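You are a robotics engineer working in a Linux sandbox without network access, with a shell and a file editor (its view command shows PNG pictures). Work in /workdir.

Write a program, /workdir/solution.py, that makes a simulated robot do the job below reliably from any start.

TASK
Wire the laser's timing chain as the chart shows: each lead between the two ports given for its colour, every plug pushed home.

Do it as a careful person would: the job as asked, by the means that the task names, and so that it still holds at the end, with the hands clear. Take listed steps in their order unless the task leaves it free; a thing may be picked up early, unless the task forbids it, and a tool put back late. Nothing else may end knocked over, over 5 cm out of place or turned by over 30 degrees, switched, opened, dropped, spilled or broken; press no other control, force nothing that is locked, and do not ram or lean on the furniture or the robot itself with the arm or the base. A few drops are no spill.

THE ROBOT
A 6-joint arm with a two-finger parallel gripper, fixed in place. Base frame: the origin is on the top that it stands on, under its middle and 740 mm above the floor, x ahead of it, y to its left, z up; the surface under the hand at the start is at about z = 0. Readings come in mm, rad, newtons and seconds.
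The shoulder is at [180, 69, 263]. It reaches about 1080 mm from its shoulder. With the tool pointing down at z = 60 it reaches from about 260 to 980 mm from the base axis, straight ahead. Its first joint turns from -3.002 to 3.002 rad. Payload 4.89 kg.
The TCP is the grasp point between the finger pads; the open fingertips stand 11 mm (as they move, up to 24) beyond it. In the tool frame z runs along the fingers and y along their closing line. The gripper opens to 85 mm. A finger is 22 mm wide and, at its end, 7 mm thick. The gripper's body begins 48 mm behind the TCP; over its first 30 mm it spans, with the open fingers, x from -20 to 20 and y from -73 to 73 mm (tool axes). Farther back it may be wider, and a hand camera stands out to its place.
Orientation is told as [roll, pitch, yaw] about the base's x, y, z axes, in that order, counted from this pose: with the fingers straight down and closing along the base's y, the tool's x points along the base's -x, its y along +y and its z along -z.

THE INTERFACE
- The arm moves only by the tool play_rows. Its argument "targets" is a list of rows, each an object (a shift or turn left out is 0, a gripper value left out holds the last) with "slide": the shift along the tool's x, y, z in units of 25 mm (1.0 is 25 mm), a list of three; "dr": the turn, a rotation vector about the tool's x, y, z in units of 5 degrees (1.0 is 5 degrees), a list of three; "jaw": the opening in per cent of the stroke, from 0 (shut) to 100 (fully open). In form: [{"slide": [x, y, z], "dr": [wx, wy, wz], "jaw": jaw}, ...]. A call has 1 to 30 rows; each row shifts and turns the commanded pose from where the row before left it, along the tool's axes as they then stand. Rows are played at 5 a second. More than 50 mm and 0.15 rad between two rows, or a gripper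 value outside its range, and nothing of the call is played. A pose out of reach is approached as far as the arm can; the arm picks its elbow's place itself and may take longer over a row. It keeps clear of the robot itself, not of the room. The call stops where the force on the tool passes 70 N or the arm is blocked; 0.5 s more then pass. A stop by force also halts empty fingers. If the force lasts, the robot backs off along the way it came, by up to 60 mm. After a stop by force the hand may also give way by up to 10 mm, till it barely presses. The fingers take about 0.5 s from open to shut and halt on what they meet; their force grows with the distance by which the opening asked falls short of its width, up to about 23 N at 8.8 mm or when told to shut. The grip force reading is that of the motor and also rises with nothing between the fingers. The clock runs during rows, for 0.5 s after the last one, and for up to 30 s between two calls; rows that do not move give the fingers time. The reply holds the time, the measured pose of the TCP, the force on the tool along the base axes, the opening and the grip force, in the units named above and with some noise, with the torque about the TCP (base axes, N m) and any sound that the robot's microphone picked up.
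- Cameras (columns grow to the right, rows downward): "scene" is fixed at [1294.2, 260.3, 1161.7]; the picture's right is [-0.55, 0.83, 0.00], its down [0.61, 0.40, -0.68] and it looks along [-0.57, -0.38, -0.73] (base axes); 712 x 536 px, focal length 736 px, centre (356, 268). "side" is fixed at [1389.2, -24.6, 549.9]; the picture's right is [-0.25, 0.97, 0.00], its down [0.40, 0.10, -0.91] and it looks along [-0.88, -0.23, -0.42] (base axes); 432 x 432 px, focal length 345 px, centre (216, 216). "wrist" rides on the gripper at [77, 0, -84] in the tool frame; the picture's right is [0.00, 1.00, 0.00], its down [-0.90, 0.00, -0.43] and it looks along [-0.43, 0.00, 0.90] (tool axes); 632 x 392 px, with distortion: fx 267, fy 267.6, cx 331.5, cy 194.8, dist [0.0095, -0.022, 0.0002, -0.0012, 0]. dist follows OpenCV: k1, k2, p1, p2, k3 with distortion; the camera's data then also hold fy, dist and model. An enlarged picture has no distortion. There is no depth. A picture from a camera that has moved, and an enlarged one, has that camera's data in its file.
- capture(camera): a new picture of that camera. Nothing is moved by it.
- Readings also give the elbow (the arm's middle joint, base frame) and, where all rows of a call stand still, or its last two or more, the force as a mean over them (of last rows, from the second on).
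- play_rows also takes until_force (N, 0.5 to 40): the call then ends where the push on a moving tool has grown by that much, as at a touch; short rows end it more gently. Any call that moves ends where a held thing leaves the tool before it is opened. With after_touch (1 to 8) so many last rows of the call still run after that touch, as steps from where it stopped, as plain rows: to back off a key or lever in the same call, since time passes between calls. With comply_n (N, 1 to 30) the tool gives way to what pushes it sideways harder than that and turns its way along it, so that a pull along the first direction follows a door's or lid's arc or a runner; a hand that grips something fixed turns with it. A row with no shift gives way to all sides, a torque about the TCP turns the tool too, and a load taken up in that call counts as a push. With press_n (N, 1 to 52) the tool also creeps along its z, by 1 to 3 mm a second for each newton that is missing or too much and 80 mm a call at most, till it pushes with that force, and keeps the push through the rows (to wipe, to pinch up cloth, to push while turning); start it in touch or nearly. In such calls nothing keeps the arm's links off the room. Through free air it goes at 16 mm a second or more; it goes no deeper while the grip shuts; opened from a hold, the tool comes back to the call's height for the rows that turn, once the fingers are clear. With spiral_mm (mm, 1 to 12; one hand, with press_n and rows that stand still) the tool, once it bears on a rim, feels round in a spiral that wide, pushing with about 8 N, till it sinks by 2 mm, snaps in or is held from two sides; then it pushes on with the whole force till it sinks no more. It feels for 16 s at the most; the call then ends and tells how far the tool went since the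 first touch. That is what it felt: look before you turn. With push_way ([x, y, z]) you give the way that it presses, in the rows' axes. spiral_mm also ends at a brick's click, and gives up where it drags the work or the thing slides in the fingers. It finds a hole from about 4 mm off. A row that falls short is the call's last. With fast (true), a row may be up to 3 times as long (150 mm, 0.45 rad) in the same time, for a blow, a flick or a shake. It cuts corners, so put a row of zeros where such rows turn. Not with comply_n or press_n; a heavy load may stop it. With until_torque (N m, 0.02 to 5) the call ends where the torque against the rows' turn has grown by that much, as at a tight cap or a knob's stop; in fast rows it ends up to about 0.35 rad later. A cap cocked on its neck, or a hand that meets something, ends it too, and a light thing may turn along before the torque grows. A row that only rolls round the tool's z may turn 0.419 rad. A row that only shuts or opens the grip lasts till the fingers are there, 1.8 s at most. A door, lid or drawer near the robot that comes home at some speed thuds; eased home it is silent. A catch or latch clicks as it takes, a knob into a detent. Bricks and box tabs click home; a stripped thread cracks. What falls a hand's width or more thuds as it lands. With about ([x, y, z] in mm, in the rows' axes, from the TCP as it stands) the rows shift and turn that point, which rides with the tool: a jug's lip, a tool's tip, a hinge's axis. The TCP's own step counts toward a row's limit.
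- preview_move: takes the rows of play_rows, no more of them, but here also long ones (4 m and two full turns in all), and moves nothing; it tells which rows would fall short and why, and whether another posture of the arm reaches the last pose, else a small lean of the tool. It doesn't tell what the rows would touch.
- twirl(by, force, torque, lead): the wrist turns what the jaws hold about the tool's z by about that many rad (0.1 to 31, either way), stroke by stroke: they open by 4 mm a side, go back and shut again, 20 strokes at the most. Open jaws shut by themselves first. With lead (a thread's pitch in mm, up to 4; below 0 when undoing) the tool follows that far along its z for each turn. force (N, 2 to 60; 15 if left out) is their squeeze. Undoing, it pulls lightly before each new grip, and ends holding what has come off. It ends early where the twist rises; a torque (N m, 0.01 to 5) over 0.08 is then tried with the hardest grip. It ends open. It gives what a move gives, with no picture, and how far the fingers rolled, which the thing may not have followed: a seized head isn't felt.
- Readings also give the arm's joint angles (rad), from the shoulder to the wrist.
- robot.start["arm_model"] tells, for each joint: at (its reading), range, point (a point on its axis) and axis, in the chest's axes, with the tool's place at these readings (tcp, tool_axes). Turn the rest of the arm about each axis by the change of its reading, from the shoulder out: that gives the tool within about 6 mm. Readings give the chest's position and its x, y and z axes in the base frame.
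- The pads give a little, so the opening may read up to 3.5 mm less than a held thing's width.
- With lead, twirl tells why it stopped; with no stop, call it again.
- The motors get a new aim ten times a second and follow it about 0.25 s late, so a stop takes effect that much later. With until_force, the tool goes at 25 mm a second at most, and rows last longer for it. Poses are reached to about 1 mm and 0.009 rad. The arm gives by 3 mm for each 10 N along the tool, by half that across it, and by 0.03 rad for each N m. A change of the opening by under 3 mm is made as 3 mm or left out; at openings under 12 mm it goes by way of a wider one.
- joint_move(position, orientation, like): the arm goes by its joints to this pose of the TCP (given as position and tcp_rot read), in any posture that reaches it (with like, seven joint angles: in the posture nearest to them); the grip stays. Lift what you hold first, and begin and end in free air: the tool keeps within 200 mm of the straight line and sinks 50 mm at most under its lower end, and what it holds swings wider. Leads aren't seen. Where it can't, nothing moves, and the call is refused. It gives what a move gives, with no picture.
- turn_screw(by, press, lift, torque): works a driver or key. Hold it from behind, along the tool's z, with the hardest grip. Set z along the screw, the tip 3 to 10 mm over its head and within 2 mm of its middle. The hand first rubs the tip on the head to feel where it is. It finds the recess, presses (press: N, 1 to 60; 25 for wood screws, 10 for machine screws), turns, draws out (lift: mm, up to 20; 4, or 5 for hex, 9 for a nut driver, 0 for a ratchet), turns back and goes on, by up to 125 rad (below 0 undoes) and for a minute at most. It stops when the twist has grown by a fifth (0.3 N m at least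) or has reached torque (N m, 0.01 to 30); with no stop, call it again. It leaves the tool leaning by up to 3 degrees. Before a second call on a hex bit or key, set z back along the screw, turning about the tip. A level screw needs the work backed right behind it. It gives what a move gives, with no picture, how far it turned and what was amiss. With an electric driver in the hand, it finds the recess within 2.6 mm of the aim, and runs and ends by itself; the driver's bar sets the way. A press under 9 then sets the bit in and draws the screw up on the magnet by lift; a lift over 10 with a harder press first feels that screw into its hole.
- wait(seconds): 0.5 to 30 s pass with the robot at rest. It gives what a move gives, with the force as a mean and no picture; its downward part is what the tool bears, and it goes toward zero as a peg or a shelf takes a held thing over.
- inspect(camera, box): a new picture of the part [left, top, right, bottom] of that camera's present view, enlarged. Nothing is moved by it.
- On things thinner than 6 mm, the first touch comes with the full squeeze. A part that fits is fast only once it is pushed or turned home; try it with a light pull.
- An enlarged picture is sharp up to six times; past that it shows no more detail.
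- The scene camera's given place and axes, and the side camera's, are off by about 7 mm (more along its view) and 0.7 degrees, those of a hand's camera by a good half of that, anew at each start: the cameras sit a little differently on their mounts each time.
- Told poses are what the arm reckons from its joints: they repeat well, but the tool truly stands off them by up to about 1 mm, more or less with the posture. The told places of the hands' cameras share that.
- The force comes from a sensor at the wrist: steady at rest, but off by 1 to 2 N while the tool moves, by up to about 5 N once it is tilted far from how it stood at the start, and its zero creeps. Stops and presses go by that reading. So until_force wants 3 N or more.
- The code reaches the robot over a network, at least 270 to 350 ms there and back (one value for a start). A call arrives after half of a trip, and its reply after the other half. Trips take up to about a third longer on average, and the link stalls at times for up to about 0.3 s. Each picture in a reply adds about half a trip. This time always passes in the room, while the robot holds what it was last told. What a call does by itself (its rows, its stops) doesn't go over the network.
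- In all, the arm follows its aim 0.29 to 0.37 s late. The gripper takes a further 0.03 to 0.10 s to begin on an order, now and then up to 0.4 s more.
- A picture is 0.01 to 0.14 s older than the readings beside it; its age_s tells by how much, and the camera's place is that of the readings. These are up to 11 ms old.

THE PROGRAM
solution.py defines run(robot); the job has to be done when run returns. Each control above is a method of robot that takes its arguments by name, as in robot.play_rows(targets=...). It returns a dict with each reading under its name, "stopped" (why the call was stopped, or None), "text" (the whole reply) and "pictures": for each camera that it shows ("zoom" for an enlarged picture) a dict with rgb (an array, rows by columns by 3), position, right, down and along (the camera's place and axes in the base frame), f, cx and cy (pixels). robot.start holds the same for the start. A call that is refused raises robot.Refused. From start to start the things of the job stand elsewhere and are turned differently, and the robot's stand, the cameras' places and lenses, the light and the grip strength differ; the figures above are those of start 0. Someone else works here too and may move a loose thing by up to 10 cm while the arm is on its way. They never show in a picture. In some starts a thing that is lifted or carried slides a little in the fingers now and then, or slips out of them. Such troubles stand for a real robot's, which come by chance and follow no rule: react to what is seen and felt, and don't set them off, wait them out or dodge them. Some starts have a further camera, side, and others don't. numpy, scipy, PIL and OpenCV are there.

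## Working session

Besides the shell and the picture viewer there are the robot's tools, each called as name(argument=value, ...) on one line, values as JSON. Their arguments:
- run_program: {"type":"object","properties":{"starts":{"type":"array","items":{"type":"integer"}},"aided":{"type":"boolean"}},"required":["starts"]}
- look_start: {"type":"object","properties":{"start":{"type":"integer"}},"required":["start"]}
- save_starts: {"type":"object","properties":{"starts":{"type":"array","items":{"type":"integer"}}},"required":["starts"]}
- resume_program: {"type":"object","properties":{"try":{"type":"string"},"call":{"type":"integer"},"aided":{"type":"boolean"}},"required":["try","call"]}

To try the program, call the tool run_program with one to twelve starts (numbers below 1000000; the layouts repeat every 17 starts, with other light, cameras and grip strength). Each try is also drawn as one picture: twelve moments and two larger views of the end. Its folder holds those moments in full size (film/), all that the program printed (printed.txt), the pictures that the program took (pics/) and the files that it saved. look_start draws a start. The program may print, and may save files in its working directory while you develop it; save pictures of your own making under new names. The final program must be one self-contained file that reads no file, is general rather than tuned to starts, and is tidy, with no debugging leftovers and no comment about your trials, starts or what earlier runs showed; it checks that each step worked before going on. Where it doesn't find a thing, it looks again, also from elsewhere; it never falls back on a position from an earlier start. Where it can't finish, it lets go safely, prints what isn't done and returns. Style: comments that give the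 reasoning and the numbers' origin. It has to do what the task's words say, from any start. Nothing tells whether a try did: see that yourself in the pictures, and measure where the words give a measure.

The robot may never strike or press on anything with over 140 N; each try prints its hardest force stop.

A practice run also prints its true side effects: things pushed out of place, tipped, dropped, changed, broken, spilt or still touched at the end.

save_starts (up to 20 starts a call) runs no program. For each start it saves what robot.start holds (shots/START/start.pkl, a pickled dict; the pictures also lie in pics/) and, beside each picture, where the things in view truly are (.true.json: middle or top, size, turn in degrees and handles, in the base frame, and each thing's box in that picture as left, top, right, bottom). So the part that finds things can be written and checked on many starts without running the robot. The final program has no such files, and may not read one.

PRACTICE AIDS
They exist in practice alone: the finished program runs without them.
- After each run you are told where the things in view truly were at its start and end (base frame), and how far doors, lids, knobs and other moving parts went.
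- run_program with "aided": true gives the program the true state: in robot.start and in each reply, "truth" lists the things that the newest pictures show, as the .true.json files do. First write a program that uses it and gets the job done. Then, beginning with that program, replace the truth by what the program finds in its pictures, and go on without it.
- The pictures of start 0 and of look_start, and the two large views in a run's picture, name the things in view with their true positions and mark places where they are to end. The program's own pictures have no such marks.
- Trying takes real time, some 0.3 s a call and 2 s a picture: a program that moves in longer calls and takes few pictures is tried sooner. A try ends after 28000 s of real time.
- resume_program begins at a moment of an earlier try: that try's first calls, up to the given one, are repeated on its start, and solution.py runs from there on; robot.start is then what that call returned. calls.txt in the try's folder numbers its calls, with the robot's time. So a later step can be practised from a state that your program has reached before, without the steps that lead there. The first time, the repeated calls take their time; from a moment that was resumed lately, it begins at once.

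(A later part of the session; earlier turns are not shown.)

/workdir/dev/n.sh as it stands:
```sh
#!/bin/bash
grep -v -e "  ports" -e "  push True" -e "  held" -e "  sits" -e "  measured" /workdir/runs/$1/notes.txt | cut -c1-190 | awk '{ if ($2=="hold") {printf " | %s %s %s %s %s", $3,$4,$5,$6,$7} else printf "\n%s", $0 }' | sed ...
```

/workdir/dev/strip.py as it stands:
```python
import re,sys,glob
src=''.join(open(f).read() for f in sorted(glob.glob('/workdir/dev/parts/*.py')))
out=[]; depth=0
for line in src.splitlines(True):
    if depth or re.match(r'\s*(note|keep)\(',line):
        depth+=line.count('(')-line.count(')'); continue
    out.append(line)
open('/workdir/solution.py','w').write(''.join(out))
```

```bash
cd /workdir/dev; ./n.sh 035_start58 | tail -42 | cut -c1-170; ./n.sh 035_start70 | tail -36 | cut -c1-170; ./n.sh 035_start53 | grep -A14 "white CH 2" | cut -c1-200 | head -40
```

```text
[352]   push False 3.4/0 1.6/0 -0.4/0 -1.7/1 -3.9/0 -5.4/1 -7.0/2 -7.1/5 -7.3/11 -8.0/15 [-0. 15. -2.]
[356]   start [0.2 3.1 1.8] [0. 3. 0.] 0.0 [5. 5.] None False
[364]   push False 3.1/0 1.6/-0 -0.4/-0 -1.8/0 -3.6/1 -3.7/4 -3.9/11 -4.3/14 [-0. 14. -2.]
[368]   start [ 0.6  4.5 -2.3] [0. 3. 0.] 0.0 [2.6 2.3] None False
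[375]   push False 4.4/0 2.3/1 0.8/1 -0.2/0 -0.5/7 -0.7/11 -1.6/15 [ 0. 15. -2.]
[384] !! white lead to E: the plug has slid out of line in the fingers
[388] == white E [-150.  387.] 126 0.87  | 14, 38, 5.5) 0 0
[403]   start [-0.9  3.1  1. ] [0.  3.  0.5] 0.0 [5. 5.] None False
[422] == white CH 2 [-82.  27.] 12 0.83 
[422]   laying [-114.   90.   27.] to [-111.  306.   29.] 75 1 skew -50 r 2.0 set()
[428] !! white lead to CH 2: the lead is caught
[433] == white CH 2 [-117.   19.] -30 0.71 
[433]   laying [-118.  123.   27.] to [-92. 288.  29.] 75 1 skew 0 r 2.0 set()
[439] !! white lead to CH 2: the lead is caught
[444] == white CH 2 [-106.  134.] -141 0.76 
[444]   laying [-105.  133.   27.] to [-178.  114.   29.] 18 1 skew 0 r 6.5 set()
[447] !! white lead to CH 2: the fingers shut to 2.5 mm
[451] == white CH 2 [-107.  129.] 39 0.82 
[455] !! white lead to CH 2: the plug is not where it was seen
[459] == white CH 2 [-140.  165.] -132 0.79 
[464] !! white lead to CH 2: the plug is not where it was seen
[469] == white CH 2 [-104.  126.] 39 0.85 {'orange'}
[469]   laying [-105.  127.   25.] to [-156.  283.   27.] 100 1 skew 0 r 6.5 {'orange'}
[472] !! white lead to CH 2: the fingers shut to 2.5 mm
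[476] == white CH 2 [-136.  158.] -135 0.8 
[481] !! white lead to CH 2: the plug is not where it was seen
[486] == white CH 2 [-137.  159.] -135 0.82 
[486]   laying [-136.  158.   27.] to [-18. 157.  29.] -28 1 skew 0 r 6.5 set()
[489] !! white lead to CH 2: the fingers shut to 2.9 mm
[493] == white CH 2 [-144.  169.] -132 0.74 
[493]   laying [-143.  168.   30.] to [ 22. 156.  32.] -40 1 skew 0 r 6.5 set()
[496] !! white lead to CH 2: the fingers shut to 2.9 mm
[500] == orange MONITOR [-66. 204.] 108 0.93 {'white', 'blue'}
[500]   laying [-107.  192.   27.] to [-154.  281.   29.] 28 1 skew 0 r 2.0 {'white', 'blue'}
[509] == orange MONITOR [-80. 219.] 84 0.91 {'white'}
[509]   laying [-123.  224.   25.] to [-168.  311.   27.] 28 1 skew 0 r 2.0 {'white'}
[518] == orange MONITOR [-121.  329.] 114 0.96 {'white'} | 16, 38, 5.5) 0 0
[533]   start [0.1 3.  0.2] [0.3 3.  0.4] 0.0 [5. 5.] None False
[552] == orange CH 1 [-198.  242.] 153 0.95 {'white', 'blue'} | 20, 38, 5.5) 0 0
[568]   start [-0.2  3.2  1.2] [-0.   3.   0.5] 0.0 [5. 5.] None False
[659] !! Not done: no plug is home in CH 2.
[659] !! real 1012 s, cpu 117 s
[338] == white CH 2 [-233.  204.] -93 0.81  | 8, 44, 5.5) 0 0
[351] !! white lead to CH 2: the lead is caught
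[357] == white CH 2 [-184.  115.] -48 0.76 
[357]   laying [-152.  143.   25.] to [-164.  205.   27.] -18 1 skew 0 r 2.0 set()
[366] == white CH 2 [-216.  184.] -96 0.8  | 8, 44, 5.5) 0 0
[390] !! white lead to CH 2: the port can't be reached with the plug held so
[396] == white CH 2 [-188.  116.] -51 0.82 
[396]   laying [-154.  142.   25.] to [-162.  207.   27.] -18 1 skew 0 r 2.0 set()
[405] == white CH 2 [-219.  184.] -99 0.8  | 8, 44, 5.5) 0 0
[427] !! white lead to CH 2: the port can't be reached with the plug held so
[433] == white CH 2 [-191.  115.] -51 0.82 
[433]   laying [-157.  142.   25.] to [-164.  207.   27.] -18 1 skew 0 r 2.0 set()
[442] == white CH 2 [-206.  191.] -90 0.85  | 8, 44, 5.5) 0 0
[464] !! white lead to CH 2: the port can't be reached with the plug held so
[470] == white CH 2 [-191.  116.] -51 0.82 
[470]   laying [-157.  143.   25.] to [-167.  208.   27.] -18 1 skew 0 r 2.0 set()
[479] == white CH 2 [-211.  191.] -90 0.83  | 8, 44, 5.5) 0 0
[503] !! white lead to CH 2: the port can't be reached with the plug held so
[509] == white CH 2 [-191.  116.] -51 0.82 
[509]   laying [-157.  142.   25.] to [-164.  208.   27.] -18 1 skew 0 r 2.0 set()
[518] == white CH 2 [-207.  193.] -90 0.79  | 8, 44, 5.5) 0 0
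[542] !! white lead to CH 2: the port can't be reached with the plug held so
[550] == red A [ -2. 160.] -90 0.82 {'yellow', 'orange'}
[550]   laying [ 41. 160.  25.] to [ 47. 224.  27.] -18 1 skew 0 r 2.0 {'yellow', 'orange'}
[559] == red A [  1. 176.] -78 0.98 {'yellow', 'orange'} | 20, 38, 5.5) 0 0
[570]   start [-0.2  3.   0.7] [-0.1  3.   0.6] 0.0 [5. 5.] None False
[588] == red LAMP [  0. 231.] -123 0.99 {'yellow', 'orange'} | 20, 38, 5.5) 14 0
[604]   start [0.4 2.5 0.8] [-0.1  3.   0.2] 0.0 [5. 5.] None False
[622] == white CH 2 [-189.  114.] -48 0.8 
[622]   laying [-156.  143.   25.] to [-169.  204.   27.] -18 1 skew 0 r 2.0 set()
[631] == green C [ 88. 322.] -54 0.98  | 20, 38, 5.5) 0 0
[642]   start [-0.1  2.9  0.8] [0.  3.  0.4] 0.0 [5. 5.] None False
[662] == green GATE [-53. 402.] -117 0.99  | 20, 38, 5.5) 0 0
[682]   start [0.3 3.1 0.6] [0.1 3.  0.4] 0.0 [5. 5.] None False
[722] !! Not done: no plug is home in CH 2.
[722] !! real 1119 s, cpu 132 s
[261] == white CH 2 [-36. 352.] 111 0.88  | 20, 38, 5.5) 0 0
[288] !! white lead to CH 2: the lead is caught
[293] == white CH 2 [-129.  122.] -9 0.83  | 20, 38, 5.5) 0 0
[314]   start [2.1 8.6 0.2] [ 0.4  3.  -0.2] 0.0 [0.1 4.2] None True
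[342]   push False 8.6/0 6.9/-0 4.9/-0 3.4/-0 2.1/-0 2.1/-0 2.1/-0 2.1/-0 2.1/-0 2.1/0 2.1/-0 2.1/0 2.1/-0 2.1/-0 2.1/-0 2.1/-0 2.1/-0 2.1/0 2.1/-0 2.1/-0 2.1/-0 2.1/0 2.1/-0 2.1/0 2.1/0 2.1
[346]   start [1.7 2.8 0.3] [ 0.4  3.  -0.2] 0.0 [0.1 4.2] None False
[374]   push False 2.8/0 2.8/-0 2.8/-0 2.8/-0 2.8/-0 2.8/-0 2.8/-0 2.8/-0 2.8/-0 2.8/-0 2.8/-0 2.8/-0 2.8/-0 2.8/-0 2.8/-0 2.8/-0 2.8/-0 2.8/-0 2.8/-0 2.8/-0 2.8/-0 2.8/-0 2.8/-0 2.8/-0 2.8/
[378]   start [2.1 4.4 0.1] [ 0.4  3.  -0.2] 0.0 [0.2 4.5] None False
[406]   push False 4.4/0 4.4/0 4.4/-0 4.4/-0 4.4/-0 4.4/0 4.4/-0 4.4/0 4.4/-0 4.4/-0 4.4/0 4.4/-0 4.4/-0 4.4/-0 4.4/-0 4.4/-0 4.4/0 4.4/0 4.4/0 4.4/0 4.4/-0 4.4/-0 4.4/-0 4.4/0 4.4/-0 4.4/0 
[410]   start [ 1.9  5.4 -0.1] [ 0.4  3.  -0.2] 0.0 [0.2 4.1] None True
[438]   push False 5.4/0 5.4/0 5.4/-0 5.4/-0 5.4/0 5.4/0 5.4/0 5.4/-0 5.4/-0 5.4/0 5.4/0 5.4/0 5.4/-0 5.4/0 5.4/0 5.4/0 5.4/0 5.4/0 5.4/0 5.4/-0 5.4/0 5.4/0 5.4/0 5.4/0 5.4/0 5.4/0 5.4/0 5.4
[442]   start [ 1.7  6.3 -0. ] [ 0.4  3.  -0.2] 0.0 [3.  3.8] None True
[470]   push False 6.3/0 6.3/-0 6.3/-0 6.3/-0 6.3/-0 6.3/0 6.3/-0 6.3/-0 6.3/-0 6.3/-0 6.3/-0 6.3/-0 6.3/0 6.3/0 6.3/0 6.3/0 6.3/-0 6.3/0 6.3/-0 6.3/-0 6.3/-0 6.3/0 6.3/0 6.3/-0 6.3/-0 6.3/-
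[474]   start [ 2.1  7.4 -0.2] [ 0.4  3.  -0.2] 0.0 [-1.2  4.4] None True
[502]   push False 7.4/0 7.4/-0 7.4/-0 7.4/-0 7.4/-0 7.4/-0 7.4/-0 7.4/-0 7.4/-0 7.4/-0 7.4/-0 7.4/-0 7.4/-0 7.4/-0 7.4/-0 7.4/-0 7.4/-0 7.4/-0 7.4/-0 7.4/-0 7.4/-0 7.4/-0 7.4/-0 7.4/-0 7.4/
[513] !! white lead to CH 2: the plug doesn't go into the port
[519] == white CH 2 [-173.  121.] -3 0.87  | 20, 38, 5.5) 0 0
[542]   start [0.5 2.9 0. ] [ 0.6  3.  -0.3] 0.0 [5. 5.] None False
[559] == orange MONITOR [-176.  209.] 102 0.95 {'white'} | 12, 39, 2.4) 0 9
[572]   start [-0.4  2.8 -0.3] [0.1 3.  0.1] 0.0 [5. 5.] None False
[589] == orange CH 1 [-190.  277.] 114 0.95  | 12, 39, 2.4) 0 17
[604]   start [ 1.1  2.7 -0.5] [0.1 3.  0.1] 0.0 [2.5 5. ] None False
[621] == green C [ 88. 323.] -54 0.98  | 20, 38, 5.5) 0 0
[632]   start [-0.1  2.6  1. ] [-0.5  3.   0.2] 0.0 [5. 5.] None False
[652] == green GATE [-43. 369.] -108 0.98  | 20, 38, 5.5) 14 0
[665]   start [-0.1  3.5  0. ] [0.2 3.  0.2] 0.0 [5. 5.] None False
[710] !! All twelve plugs are home.
[710] !! real 990 s, cpu 76 s
```

```bash
cd /workdir/dev; wc -l parts/*; ls /workdir | head -50; cat build.sh
```

```text
   107 parts/10_head.py
    76 parts/20_view.py
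   216 parts/30_ports.py
   367 parts/40_arm.py
   298 parts/50_plugs.py
    71 parts/60_survey.py
   723 parts/70_job.py
  1858 total
__pycache__
dev
pics
runs
shots
solution.py
start0
#!/bin/bash
# usage: build.sh [experiment.py|final]
cd /workdir/dev
if [ "$1" = final ]; then python3 strip.py; else cat parts/*.py $1 harness.py > ../solution.py; fi
cat parts/*.py > sol.py
python3 -m py_compile ../solution.py && wc -l ../solution.py
```

```bash
cd /workdir/dev; cat parts/10_head.py parts/20_view*
```

```text
"""Wire the laser's timing chain.

Lengths are in mm, angles in rad and forces in N, in the robot's base frame unless said otherwise.
"""
import itertools
import math
from dataclasses import dataclass, replace
from functools import cache, cached_property

import cv2
import numpy as np
from scipy.optimize import least_squares
from scipy.spatial.transform import Rotation

deg = math.radians
UP = np.array([0.0, 0.0, 1.0])

# The chart: each lead's colour and its two ports.
CHART = {
    "red": ("A", "LAMP"),
    "yellow": ("B", "Q-SWITCH"),
    "green": ("C", "GATE"),
    "blue": ("D", "TRIG"),
    "white": ("E", "CH 2"),
    "orange": ("MONITOR", "CH 1"),
}

# The instruments, measured on rectified pictures of their panels. In an instrument's own frame u runs along
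# the panel (to the left as one faces it) from its middle, n out of the panel, and z up from the bench.
# name: (middle in the row's frame, width, height, ports' u, knobs' u and z)
INSTRUMENTS = {
    "laser driver": (250.0, 210.0, 128.0, {"LAMP": 30.0, "Q-SWITCH": -30.0}, [(-75.0, 100.0)]),
    "delay generator": (0.0, 250.0, 104.0, {"A": 90.0, "B": 45.0, "C": 0.0, "D": -45.0, "E": -90.0}, [(-100.0, 83.0)]),
    "gate unit": (-205.0, 130.0, 104.0, {"GATE": 30.0, "MONITOR": -30.0}, []),
    "oscilloscope": (-395.0, 220.0, 144.0, {"CH 1": 60.0, "CH 2": 5.0, "TRIG": -50.0},
                     [(u, z) for u in (-55.0, -83.0) for z in (87.0, 113.0)]),
}
INSTRUMENT_DEPTH = 200.0
KNOB_RADIUS, KNOB_LENGTH = 7.0, 10.0
PORT_HEIGHT, HOLE_RADIUS, RING_RADIUS = 40.0, 3.25, 7.45

# A plug, measured on enlarged pictures, from its tip backward: pin, metal collar, coloured barrel, boot.
PIN_END, COLLAR_END, BARREL_END, BOOT_END = 9.0, 17.0, 41.0, 52.0
PIN_RADIUS, PLUG_RADIUS, BOOT_RADII, CABLE_RADIUS = 2.5, 6.5, (4.4, 3.2), 2.0

STROKE = 85.0
FINGER_END = 24.0  # the nearly shut fingertips stand this far beyond the TCP
FINGER_HALF_WIDTH, FINGER_THICKNESS = 11.0, 6.5
OPEN = 19.0  # the opening for taking a plug: 3 mm of play a side, and little room needed beside it


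def unit(v):
    return v / np.linalg.norm(v, axis=-1, keepdims=True)


def level(heading):
    """The level direction with this heading."""
    return np.array([math.cos(heading), math.sin(heading), 0.0])


def wrap(angle):
    return (angle + math.pi) % math.tau - math.pi


def dot(a, b):
    return np.einsum("...i,...i", a, b)


def from_box(points, middle, half):
    """Each point's distance from a box (below 0 inside)."""
    x, y, z = np.moveaxis(np.abs(points - middle) - half, -1, 0)
    deepest = np.maximum(np.maximum(x, y), z)
    return np.where(deepest < 0, deepest, np.sqrt(np.maximum(x, 0) ** 2 + np.maximum(y, 0) ** 2 + np.maximum(z, 0) ** 2))


def from_line(points, start, end):
    """Each point's distance from the line between two points."""
    points, line = points - start, np.subtract(end, start)
    return np.linalg.norm(points - np.clip(dot(points, line) / dot(line, line), 0, 1)[..., None] * line, axis=-1)


@dataclass
class Frame:
    """A place and turn on the bench, with local coordinates (u, n, z)."""
    x: float
    y: float
    turn: float

    @property
    def axes(self):
        return np.array([level(self.turn), level(self.turn + math.pi / 2), UP])

    def to_base(self, local):
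        return np.asarray(local, float) @ self.axes + [self.x, self.y, 0.0]

    def to_local(self, points):
        return (np.asarray(points, float) - [self.x, self.y, 0.0]) @ self.axes.T

    def shifted(self, u):
        return Frame(*self.to_base([u, 0.0, 0.0])[:2], self.turn)

    @property
    def inward(self):
        """The heading that points into a panel of this frame."""
        return self.turn - math.pi / 2


# ----------------------------------------------------------------------------------------------- pictures

class View:
    """A picture with its camera. `error` corrects the told camera: a turn and a shift in its own axes."""

    def __init__(self, picture, error=np.zeros(6)):
        self.rgb = picture["rgb"]
        left, _, right = np.linalg.svd([picture["right"], picture["down"], picture["along"]])
        self.told_axes, self.told_place = left @ right, np.array(picture["position"], float)
        self.focal = np.array([picture["f"], picture.get("fy", picture["f"])], float)
        self.centre = np.array([picture["cx"], picture["cy"]], float)
        self.dist = picture.get("dist")
        self.correct(error)

    def correct(self, error):
        self.axes = Rotation.from_rotvec(error[:3]).as_matrix() @ self.told_axes
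        self.place = self.told_place + error[3:] @ self.told_axes

    def _distort(self, xy):
        if self.dist is None:
            return xy
        k1, k2, p1, p2, k3 = self.dist
        x, y = xy[..., 0], xy[..., 1]
        r2 = np.minimum(x * x + y * y, 2.6)  # the polynomial folds back beyond the picture's corners
        gain = 1 + r2 * (k1 + r2 * (k2 + r2 * k3))
        return np.stack([x * gain + 2 * p1 * x * y + p2 * (r2 + 2 * x * x),
                         y * gain + p1 * (r2 + 2 * y * y) + 2 * p2 * x * y], -1)

    def project(self, points):
        local = (np.asarray(points, float) - self.place) @ self.axes.T
        return self._distort(local[..., :2] / np.maximum(local[..., 2:], 1e-3)) * self.focal + self.centre

    def ray(self, pixels):
        xy = seen = (np.asarray(pixels, float) - self.centre) / self.focal
        for _ in range(0 if self.dist is None else 20):
            xy = xy + seen - self._distort(xy)
        return unit(np.concatenate([xy, np.ones_like(xy[..., :1])], -1) @ self.axes)

    def at_height(self, pixels, z):
        """Where the rays through these pixels meet the level z."""
        ray = self.ray(pixels)
        return self.place + ray * (z - self.place[2]) / ray[..., 2:]

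    def scale(self, point):
        """Pixels per mm at this point."""
        return self.focal[0] / max((point - self.place) @ self.axes[2], 1.0)

    def shows(self, pixels, margin=0):
        height, width = self.rgb.shape[:2]
        return ((pixels >= margin) & (pixels <= np.array([width, height]) - 1 - margin)).all(-1)


def sample(image, pixels):
    """The image's values at pixels of any array shape, interpolated."""
    flat = np.clip(pixels, -10, 5000).astype(np.float32).reshape(-1, 2)
    count = len(flat)
    flat = np.resize(flat, (-(-count // 1024), 1024, 2))  # remap takes maps of limited side length only
    values = cv2.remap(image, flat, None, cv2.INTER_LINEAR, borderMode=cv2.BORDER_REPLICATE)
    return values.reshape(-1, *image.shape[2:])[:count].reshape(pixels.shape[:-1] + image.shape[2:])


def blur(image, sigma):
    return cv2.GaussianBlur(image.astype(np.float32), (0, 0), sigma)


def peaks(score, least, radius):
    """(row, column) of the local maxima of at least that score, the best first."""
    top = cv2.dilate(score, np.ones((2 * radius + 1,) * 2, np.uint8))
    found = np.argwhere((score >= top) & (score >= least))
    return found[np.argsort(-score[tuple(found.T)])]


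def grid(*axes):
    return np.stack(np.meshgrid(*axes, indexing="ij"), -1).reshape(-1, len(axes))
```

```bash
cd /workdir/dev; cat parts/30_ports*
```

```text
# ---------------------------------------------------------------------------------- instruments and ports

# The row of instruments as coarse patches of colour: (u's, n's, z's, RGB) in the frame of the delay generator.
ROW_PATCHES = [
    (range(190, 330, 45), [-40, -100], [128], (90, 90, 95)),      # laser driver: top, front
    (range(190, 330, 45), [10], [60], (38, 40, 45)),
    (range(-105, 106, 35), [-15, -50], [104], (215, 215, 205)),   # delay generator: top, front
    (range(-105, 106, 35), [0], [25, 60], (165, 165, 152)),
    (range(-255, -150, 25), [-15, -50], [104], (120, 155, 130)),  # gate unit: top, front
    (range(-255, -150, 25), [0], [25, 60], (70, 100, 82)),
    (range(-480, -300, 35), [-15, -50], [144], (150, 160, 178)),  # oscilloscope: top, front, screen
    (range(-480, -300, 35), [0], [25], (135, 142, 155)),
    (range(-410, -300, 35), [0], [104], (30, 33, 38)),
    (range(-450, 130, 50), [40, 150], [0], (110, 115, 120)),      # the bench before them
]


def tones(rgb):
    """Lightness, greenness and warmth in logarithms: exposure and colour cast only add constants to them."""
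    red, green, blue = np.moveaxis(np.log(np.asarray(rgb, np.float32) + 8), -1, 0)
    return np.stack([(red + green + blue) / 3, green - (red + blue) / 2, red - blue], -1)


def guess_row(view):
    """The row's frame, to a few cm, from a fixed camera's picture, and how well it matches (1 at best)."""
    points = np.concatenate([grid(u, n, z) for u, n, z, _ in ROW_PATCHES]).astype(float)
    wanted = tones([rgb for u, n, z, rgb in ROW_PATCHES for _ in grid(u, n, z)])
    wanted = unit((wanted - wanted.mean(0)).T).T
    image = tones(blur(view.rgb, 1.5))

    def match(frames):
        x, y, cos, sin = frames[:, :1], frames[:, 1:2], np.cos(frames[:, 2:]), np.sin(frames[:, 2:])
        u, n, z = points.T
        seen = sample(image, view.project(np.stack([x + cos * u - sin * n, y + sin * u + cos * n, 0 * x + z], -1)))
        seen -= seen.mean(1, keepdims=True)
        return ((seen * wanted).sum(1) / (np.linalg.norm(seen, axis=1) + 1e-3)).mean(1)

    # Try the gate unit's green top at each of the greenest places within the arm's reach, in every turn.
    places = grid(np.arange(-700, 1100, 20.0), np.arange(-1100, 1100, 20.0), [INSTRUMENTS["gate unit"][2]])
    pixels = view.project(places)
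    green = np.where(view.shows(pixels), sample(blur(image[..., 1], 6.0), pixels), -1)
    places = places[np.argsort(-green)[:300]]
    tried = [np.column_stack([places[:, :2] - Frame(0, 0, turn).to_base([-205, -30, 0])[:2], np.full(300, turn)])
             for turn in np.radians(np.arange(-180, 180, 5))]
    best = np.concatenate(tried)[np.concatenate([match(frames) for frames in tried]).argmax()]
    near = best + grid(np.arange(-30, 31, 5), np.arange(-30, 31, 5), np.radians(np.arange(-6, 7, 1.5)))
    score = match(near)
    return Frame(*near[np.argsort(-score)[:20]].mean(0)), score.max()


def find_rings(view, frame, u_range, z_range):
    """Pixels of what looks like a port on this part of a panel's plane, the best first, with their scores."""
    step = 0.5
    us, zs = np.arange(u_range[0] - 7, u_range[1] + 7.1, step), np.arange(z_range[0] - 7, z_range[1] + 7.1, step)
    pixels = view.project(frame.to_base(grid(us, [0.0], zs))).reshape(len(us), len(zs), 2)
    light = sample(np.log(blur(view.rgb.mean(2), 0.7) + 10), pixels)
    radius = np.hypot(*np.mgrid[-14:15, -14:15]) * step
    inside = (radius <= 6.6).astype(np.float32)  # what lies outside the ring differs from panel to panel
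    wanted = blur(radius > HOLE_RADIUS, 1.5)
    wanted = (wanted - (wanted * inside).sum() / inside.sum()) * inside
    mean, square = (cv2.filter2D(v, -1, inside / inside.sum()) for v in (light, light * light))
    # The constant keeps faint mottling from scoring like a hole.
    spread = np.sqrt(np.maximum(square - mean * mean, 0) + 0.05 ** 2)
    score = cv2.filter2D(light, -1, wanted / np.linalg.norm(wanted)) / (spread * math.sqrt(inside.sum()))
    score[~view.shows(pixels, 2)] = 0
    score, pixels = score[14:-14, 14:-14], pixels[14:-14, 14:-14]
    return [(pixels[i, j], score[i, j]) for i, j in peaks(score, 0.7, 8)]


def centre_ring(view, frame, pixel):
    """The exact pixel of a port's middle, from the edges of its hole and ring; None if they don't fit."""
    ray, normal = view.ray(pixel), frame.axes[1]
    middle = view.place - ray * frame.to_local(view.place)[1] / (ray @ normal)
    light = np.log(blur(view.rgb.mean(2), max(0.6, 0.15 * view.scale(middle))) + 10)
    angles = np.linspace(0, math.tau, 48, endpoint=False)
    spokes = np.outer(np.cos(angles), frame.axes[0]) + np.outer(np.sin(angles), UP)
    for reach in (1.5, 0.8):
        offsets = np.linspace(-reach, reach, 41)
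        rows, misses = [], []
        for index, (radius, sign) in enumerate([(HOLE_RADIUS, 1), (RING_RADIUS, -1)]):
            profile = sample(light, view.project(middle + spokes[:, None] * (radius + offsets)[:, None]))
            slope = sign * np.gradient(profile, offsets, axis=1)
            best = slope.argmax(1)
            clear = (best > 0) & (best < 40) & (slope.max(1) > 0.08)
            # Unknowns: the middle's shift, and each edge's radius, which blur changes a little.
            rows.append(np.column_stack([np.cos(angles), np.sin(angles), np.tile(np.eye(2)[index], (48, 1))])[clear])
            misses.append(offsets[best][clear])
        rows, misses = np.concatenate(rows), np.concatenate(misses)
        if len(rows) < 36:
            return None
        fit = least_squares(lambda x: np.append(rows @ x - misses, x[2:]), np.zeros(4), loss="cauchy", f_scale=0.15)
        middle = middle + fit.x[0] * frame.axes[0] + fit.x[1] * UP
    return view.project(middle) if (np.abs(fit.fun[:-2]) < 0.3).sum() >= 36 else None


class Bench:
    """The instruments: where their ports are, and what room they leave to the arm."""

    def __init__(self, row):
        self.frames = {name: row.shifted(spec[0]) for name, spec in INSTRUMENTS.items()}
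        self.owner = {port: name for name, spec in INSTRUMENTS.items() for port in spec[3]}
        self.port_height = PORT_HEIGHT
        self.filled = set()  # the ports that have their plugs

    @property
    def row(self):
        return self.frames["delay generator"]

    def panel(self, port):
        return self.frames[self.owner[port]]

    def port(self, port):
        return self.panel(port).to_base([INSTRUMENTS[self.owner[port]][3][port], 0.0, self.port_height])

    def see_port(self, view, port, within):
        """The pixel of that port, sought so many mm around where it should be, or None."""
        panel = self.panel(port)
        u, _, z = panel.to_local(self.port(port))
        for pixel, _ in find_rings(view, panel, (u - within, u + within), (z - within, z + within))[:2]:
            pixel = centre_ring(view, panel, pixel)
            if pixel is not None:
                return pixel
        return None

    def fit_row(self, view):
        """Shift and turn the row so that its pattern of ports lies on the rings in a wide picture."""
        rings = find_rings(view, self.row, (-520, 200), (-20, 100))[:60]
        if len(rings) < 5:
            return False
        spots = view.at_height(np.array([pixel for pixel, _ in rings]), PORT_HEIGHT)
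        us = np.array([middle + u for name, (middle, _, _, ports, _) in INSTRUMENTS.items()
                       for u in ports.values() if name != "laser driver"])
        best, best_score = None, 4.0  # five ports at least: fewer could be shifted along the row by a port
        for (a, b), (ua, ub) in itertools.product(itertools.permutations(spots, 2), itertools.combinations(us, 2)):
            if not 80 < ua - ub < 280 or abs(math.dist(a, b) / (ua - ub) - 1) > 0.04:
                continue
            turn = math.atan2(a[1] - b[1], a[0] - b[0])
            frame = Frame(*((a + b) / 2 - level(turn) * (ua + ub) / 2)[:2], turn)
            if abs(wrap(turn - self.row.turn)) > deg(15) or math.hypot(frame.x - self.row.x, frame.y - self.row.y) > 110:
                continue
            miss = np.linalg.norm(frame.to_base(grid(us, [0], [PORT_HEIGHT]))[:, None] - spots, axis=2).min(1)
            score = np.maximum(1 - (miss / 8) ** 2, 0).sum()
            if score > best_score:
                best, best_score = frame, score
        if best is not None:
            self.frames = Bench(best).frames
        return best is not None

    def fit_instrument(self, view, name):
        """Place an instrument, which may stand out of line, by its pattern of ports in a wide picture."""
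        frame, us = self.frames[name], list(INSTRUMENTS[name][3].values())
        rings = find_rings(view, frame, (-170, 170), (-50, 100))[:30]
        spots = np.array([view.at_height(pixel, self.port_height) for pixel, _ in rings])
        scores = np.array([score for _, score in rings])
        best, best_score = None, 0.7 * (len(us) - 0.5)  # all of its ports have to be there
        for a, b in itertools.permutations(spots, 2):
            turn = math.atan2(a[1] - b[1], a[0] - b[0])
            found = Frame(*((a + b) / 2 - level(turn) * (us[0] + us[-1]) / 2)[:2], turn)
            u, n, _ = frame.to_local([found.x, found.y, 0])
            if abs(math.dist(a, b) / (us[0] - us[-1]) - 1) > 0.05 or abs(wrap(turn - frame.turn)) > deg(35) \
                    or abs(u) > 110 or abs(n) > 110:
                continue
            miss = np.linalg.norm(found.to_base(grid(us, [0], [self.port_height]))[:, None] - spots, axis=2)
            # Among equally good patterns, take the one nearest to the instrument's place in the row.
            score = (scores * (miss < 4)).max(1).sum() - math.hypot(u, n) / 1000
            if score > best_score:
                best, best_score = found, score
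        if best is not None:
            self.frames[name] = best
        return best is not None

    def adjust(self, sightings):
        """Fit the instruments' frames and the hand camera's error to (view, port, pixel) sightings.

        Returns that error and each sighting's miss in mm.
        """
        views = list({id(view): view for view, _, _ in sightings}.values())
        # Each instrument is counted from the row's frame, so one that isn't seen yet moves with the row.
        others = [name for name in self.frames if self.frames[name] is not self.row]
        start = np.concatenate([np.zeros(6), [PORT_HEIGHT, self.row.x, self.row.y, self.row.turn]] + [
            [*self.row.to_local([f.x, f.y, 0])[:2], f.turn - self.row.turn] for f in map(self.frames.get, others)])
        # The camera's error is told as about 0.4 degrees and 4 mm, and more along its view.
        spread = np.concatenate([[deg(0.4)] * 3, [4.0, 4.0, 10.0], [0.5, 20.0, 20.0, deg(5)]] + [[15.0, 15.0, deg(5)]] * 3)

        def misses(x):
            for view in views:
                view.correct(x[:6])
            self.port_height, row = x[6], Frame(*x[7:10])
            self.frames["delay generator"] = row
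            for name, (u, n, turn) in zip(others, x[10:].reshape(-1, 3)):
                self.frames[name] = Frame(*row.to_base([u, n, 0])[:2], row.turn + turn)
            ports = {port: self.port(port) for port in self.owner}
            return np.array([(view.project(ports[port]) - pixel) / view.scale(ports[port])
                             for view, port, pixel in sightings])

        fit = least_squares(lambda x: np.append(misses(x).ravel() / 0.3, (x - start) / spread), start,
                            x_scale=spread, loss="soft_l1", f_scale=2.0)
        return fit.x[:6], np.linalg.norm(misses(fit.x), axis=1)

    def distance(self, points, enough=200.0):
        """Each point's distance from the instruments, their knobs and plugs, and the chart, or `enough` if more."""
        shape, points = np.shape(points)[:-1], np.reshape(points, (-1, 3))
        # The chart's lower edge is 85 mm behind the panels and 165 mm up; it leans back by over 30 degrees.
        _, n, z = self.row.to_local(points).T
        least = np.minimum(np.maximum(n + 80, (n + 80) * math.cos(deg(30)) + (z - 165) * math.sin(deg(30))), enough)
        for name, (_, width, height, ports, knobs) in INSTRUMENTS.items():
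            boxes = [([0, -INSTRUMENT_DEPTH / 2, 0], [width / 2, INSTRUMENT_DEPTH / 2, height])]
            boxes += [([u, 0, z], [KNOB_RADIUS, KNOB_LENGTH, KNOB_RADIUS]) for u, z in knobs]
            boxes += [([ports[port], 0, PORT_HEIGHT], [PLUG_RADIUS, BOOT_END - PIN_END, PLUG_RADIUS])
                      for port in self.filled & ports.keys()]
            local = self.frames[name].to_local(points)
            near = (np.abs(local[:, 0]) < width / 2 + enough) & (local[:, 1] < BOOT_END + enough) & (z < height + enough)
            for box in boxes if near.any() else ():
                least[near] = np.minimum(least[near], from_box(local[near], *box))
        return least.reshape(shape)
```

```bash
cd /workdir/dev; cat parts/60_survey*
```

```text
# --------------------------------------------------------------------------------------------- the survey

class Unfinished(Exception):
    """The job can't be carried on."""


def around(point, radius):
    return point + grid(*[[-radius, radius]] * 3)


def survey(arm):
    """Find the instruments and their ports, and calibrate the hand camera on them."""
    robot = arm.robot
    guesses = [guess_row(View(picture)) for name, picture in robot.start["pictures"].items() if name != "wrist"]
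    for row, _ in sorted(guesses, key=lambda guess: -guess[1]):
        bench = arm.bench = Bench(row)
        # Stay far off at first: this guess may be 50 mm out.
        for u, elevation in ((-80, 38), (-20, 46), (-140, 42)):
            target = row.to_base([u, 0, PORT_HEIGHT])
            if arm.travel([arm.viewpoint(target, row.inward - deg(aside), deg(elevation), 330) for aside in (0, 15, 30)],
                          clearance=70, jaw=STROKE) \
                    and bench.fit_row(arm.look(row.to_base(grid([u - 220, u + 220], [0], [0, 80])))):
                break
        else:
            continue
        break
    else:
        raise Unfinished("the instruments were not found")

    for name in ("oscilloscope", "gate unit", "laser driver"):
        frame = bench.frames[name]
        target = frame.to_base([0, 10, PORT_HEIGHT])
        for aside, elevation, distance in ((0, 45, 280), (-25, 42, 290), (-45, 38, 310), (-15, 55, 330), (15, 50, 300)):
            if arm.travel([arm.viewpoint(target, frame.inward + deg(aside), deg(elevation), distance)], clearance=60) \
                    and bench.fit_instrument(arm.look(frame.to_base(grid([-120, 120], [-30, 60], [PORT_HEIGHT]))), name):
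                break
        else:
            raise Unfinished(f"the {name}'s ports were not found")

    # Views from different sides and heights tell the camera's error apart from the ports' places.
    # (ports, turn from straight on, elevation, distance)
    stations = [(("LAMP", "Q-SWITCH"), -25, 35, 220), (("LAMP", "Q-SWITCH"), 35, 35, 220),
                (("A", "B", "C", "D", "E"), 35, 38, 250), (("A", "B", "C", "D", "E"), 0, 60, 250),
                (("A", "B", "C", "D", "E"), -40, 30, 240), (("D", "E", "GATE", "MONITOR"), 0, 38, 210),
                (("GATE", "MONITOR"), -40, 32, 200), (("CH 1", "CH 2", "TRIG"), -50, 28, 270),
                (("CH 1", "CH 2", "TRIG"), -10, 50, 240)]
    sightings = []

    def sight(ports, aside, elevation, distance):
        places = np.array([bench.port(port) for port in ports])
        if arm.travel(arm.viewpoints(places.mean(0), bench.panel(ports[0]).inward + deg(aside), deg(elevation), distance), 25):
            view = arm.look([around(place, 20) for place in places])
            pixels = {port: bench.see_port(view, port, 15) for port in ports}
            sightings.extend((view, port, pixel) for port, pixel in pixels.items() if pixel is not None)

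    for count, station in enumerate(stations):
        sight(*station)
        if count > 2 and sightings:
            arm.camera_error, _ = bench.adjust(sightings)
    for aside, elevation in ((-20, 45), (10, 42), (-35, 40), (None, None)):
        arm.camera_error, misses = bench.adjust(sightings)
        good = [port for (_, port, _), miss in zip(sightings, misses) if miss < 1.5]
        unsure = [ports for _, _, _, ports, _ in INSTRUMENTS.values() if sum(good.count(port) > 1 for port in ports) < 2]
        if not unsure:
            return bench
        if aside is None:
            raise Unfinished(f"the ports {[port for ports in unsure for port in ports]} were not seen well")
        for ports in unsure:
            sight(tuple(ports), aside, elevation, 240)
```

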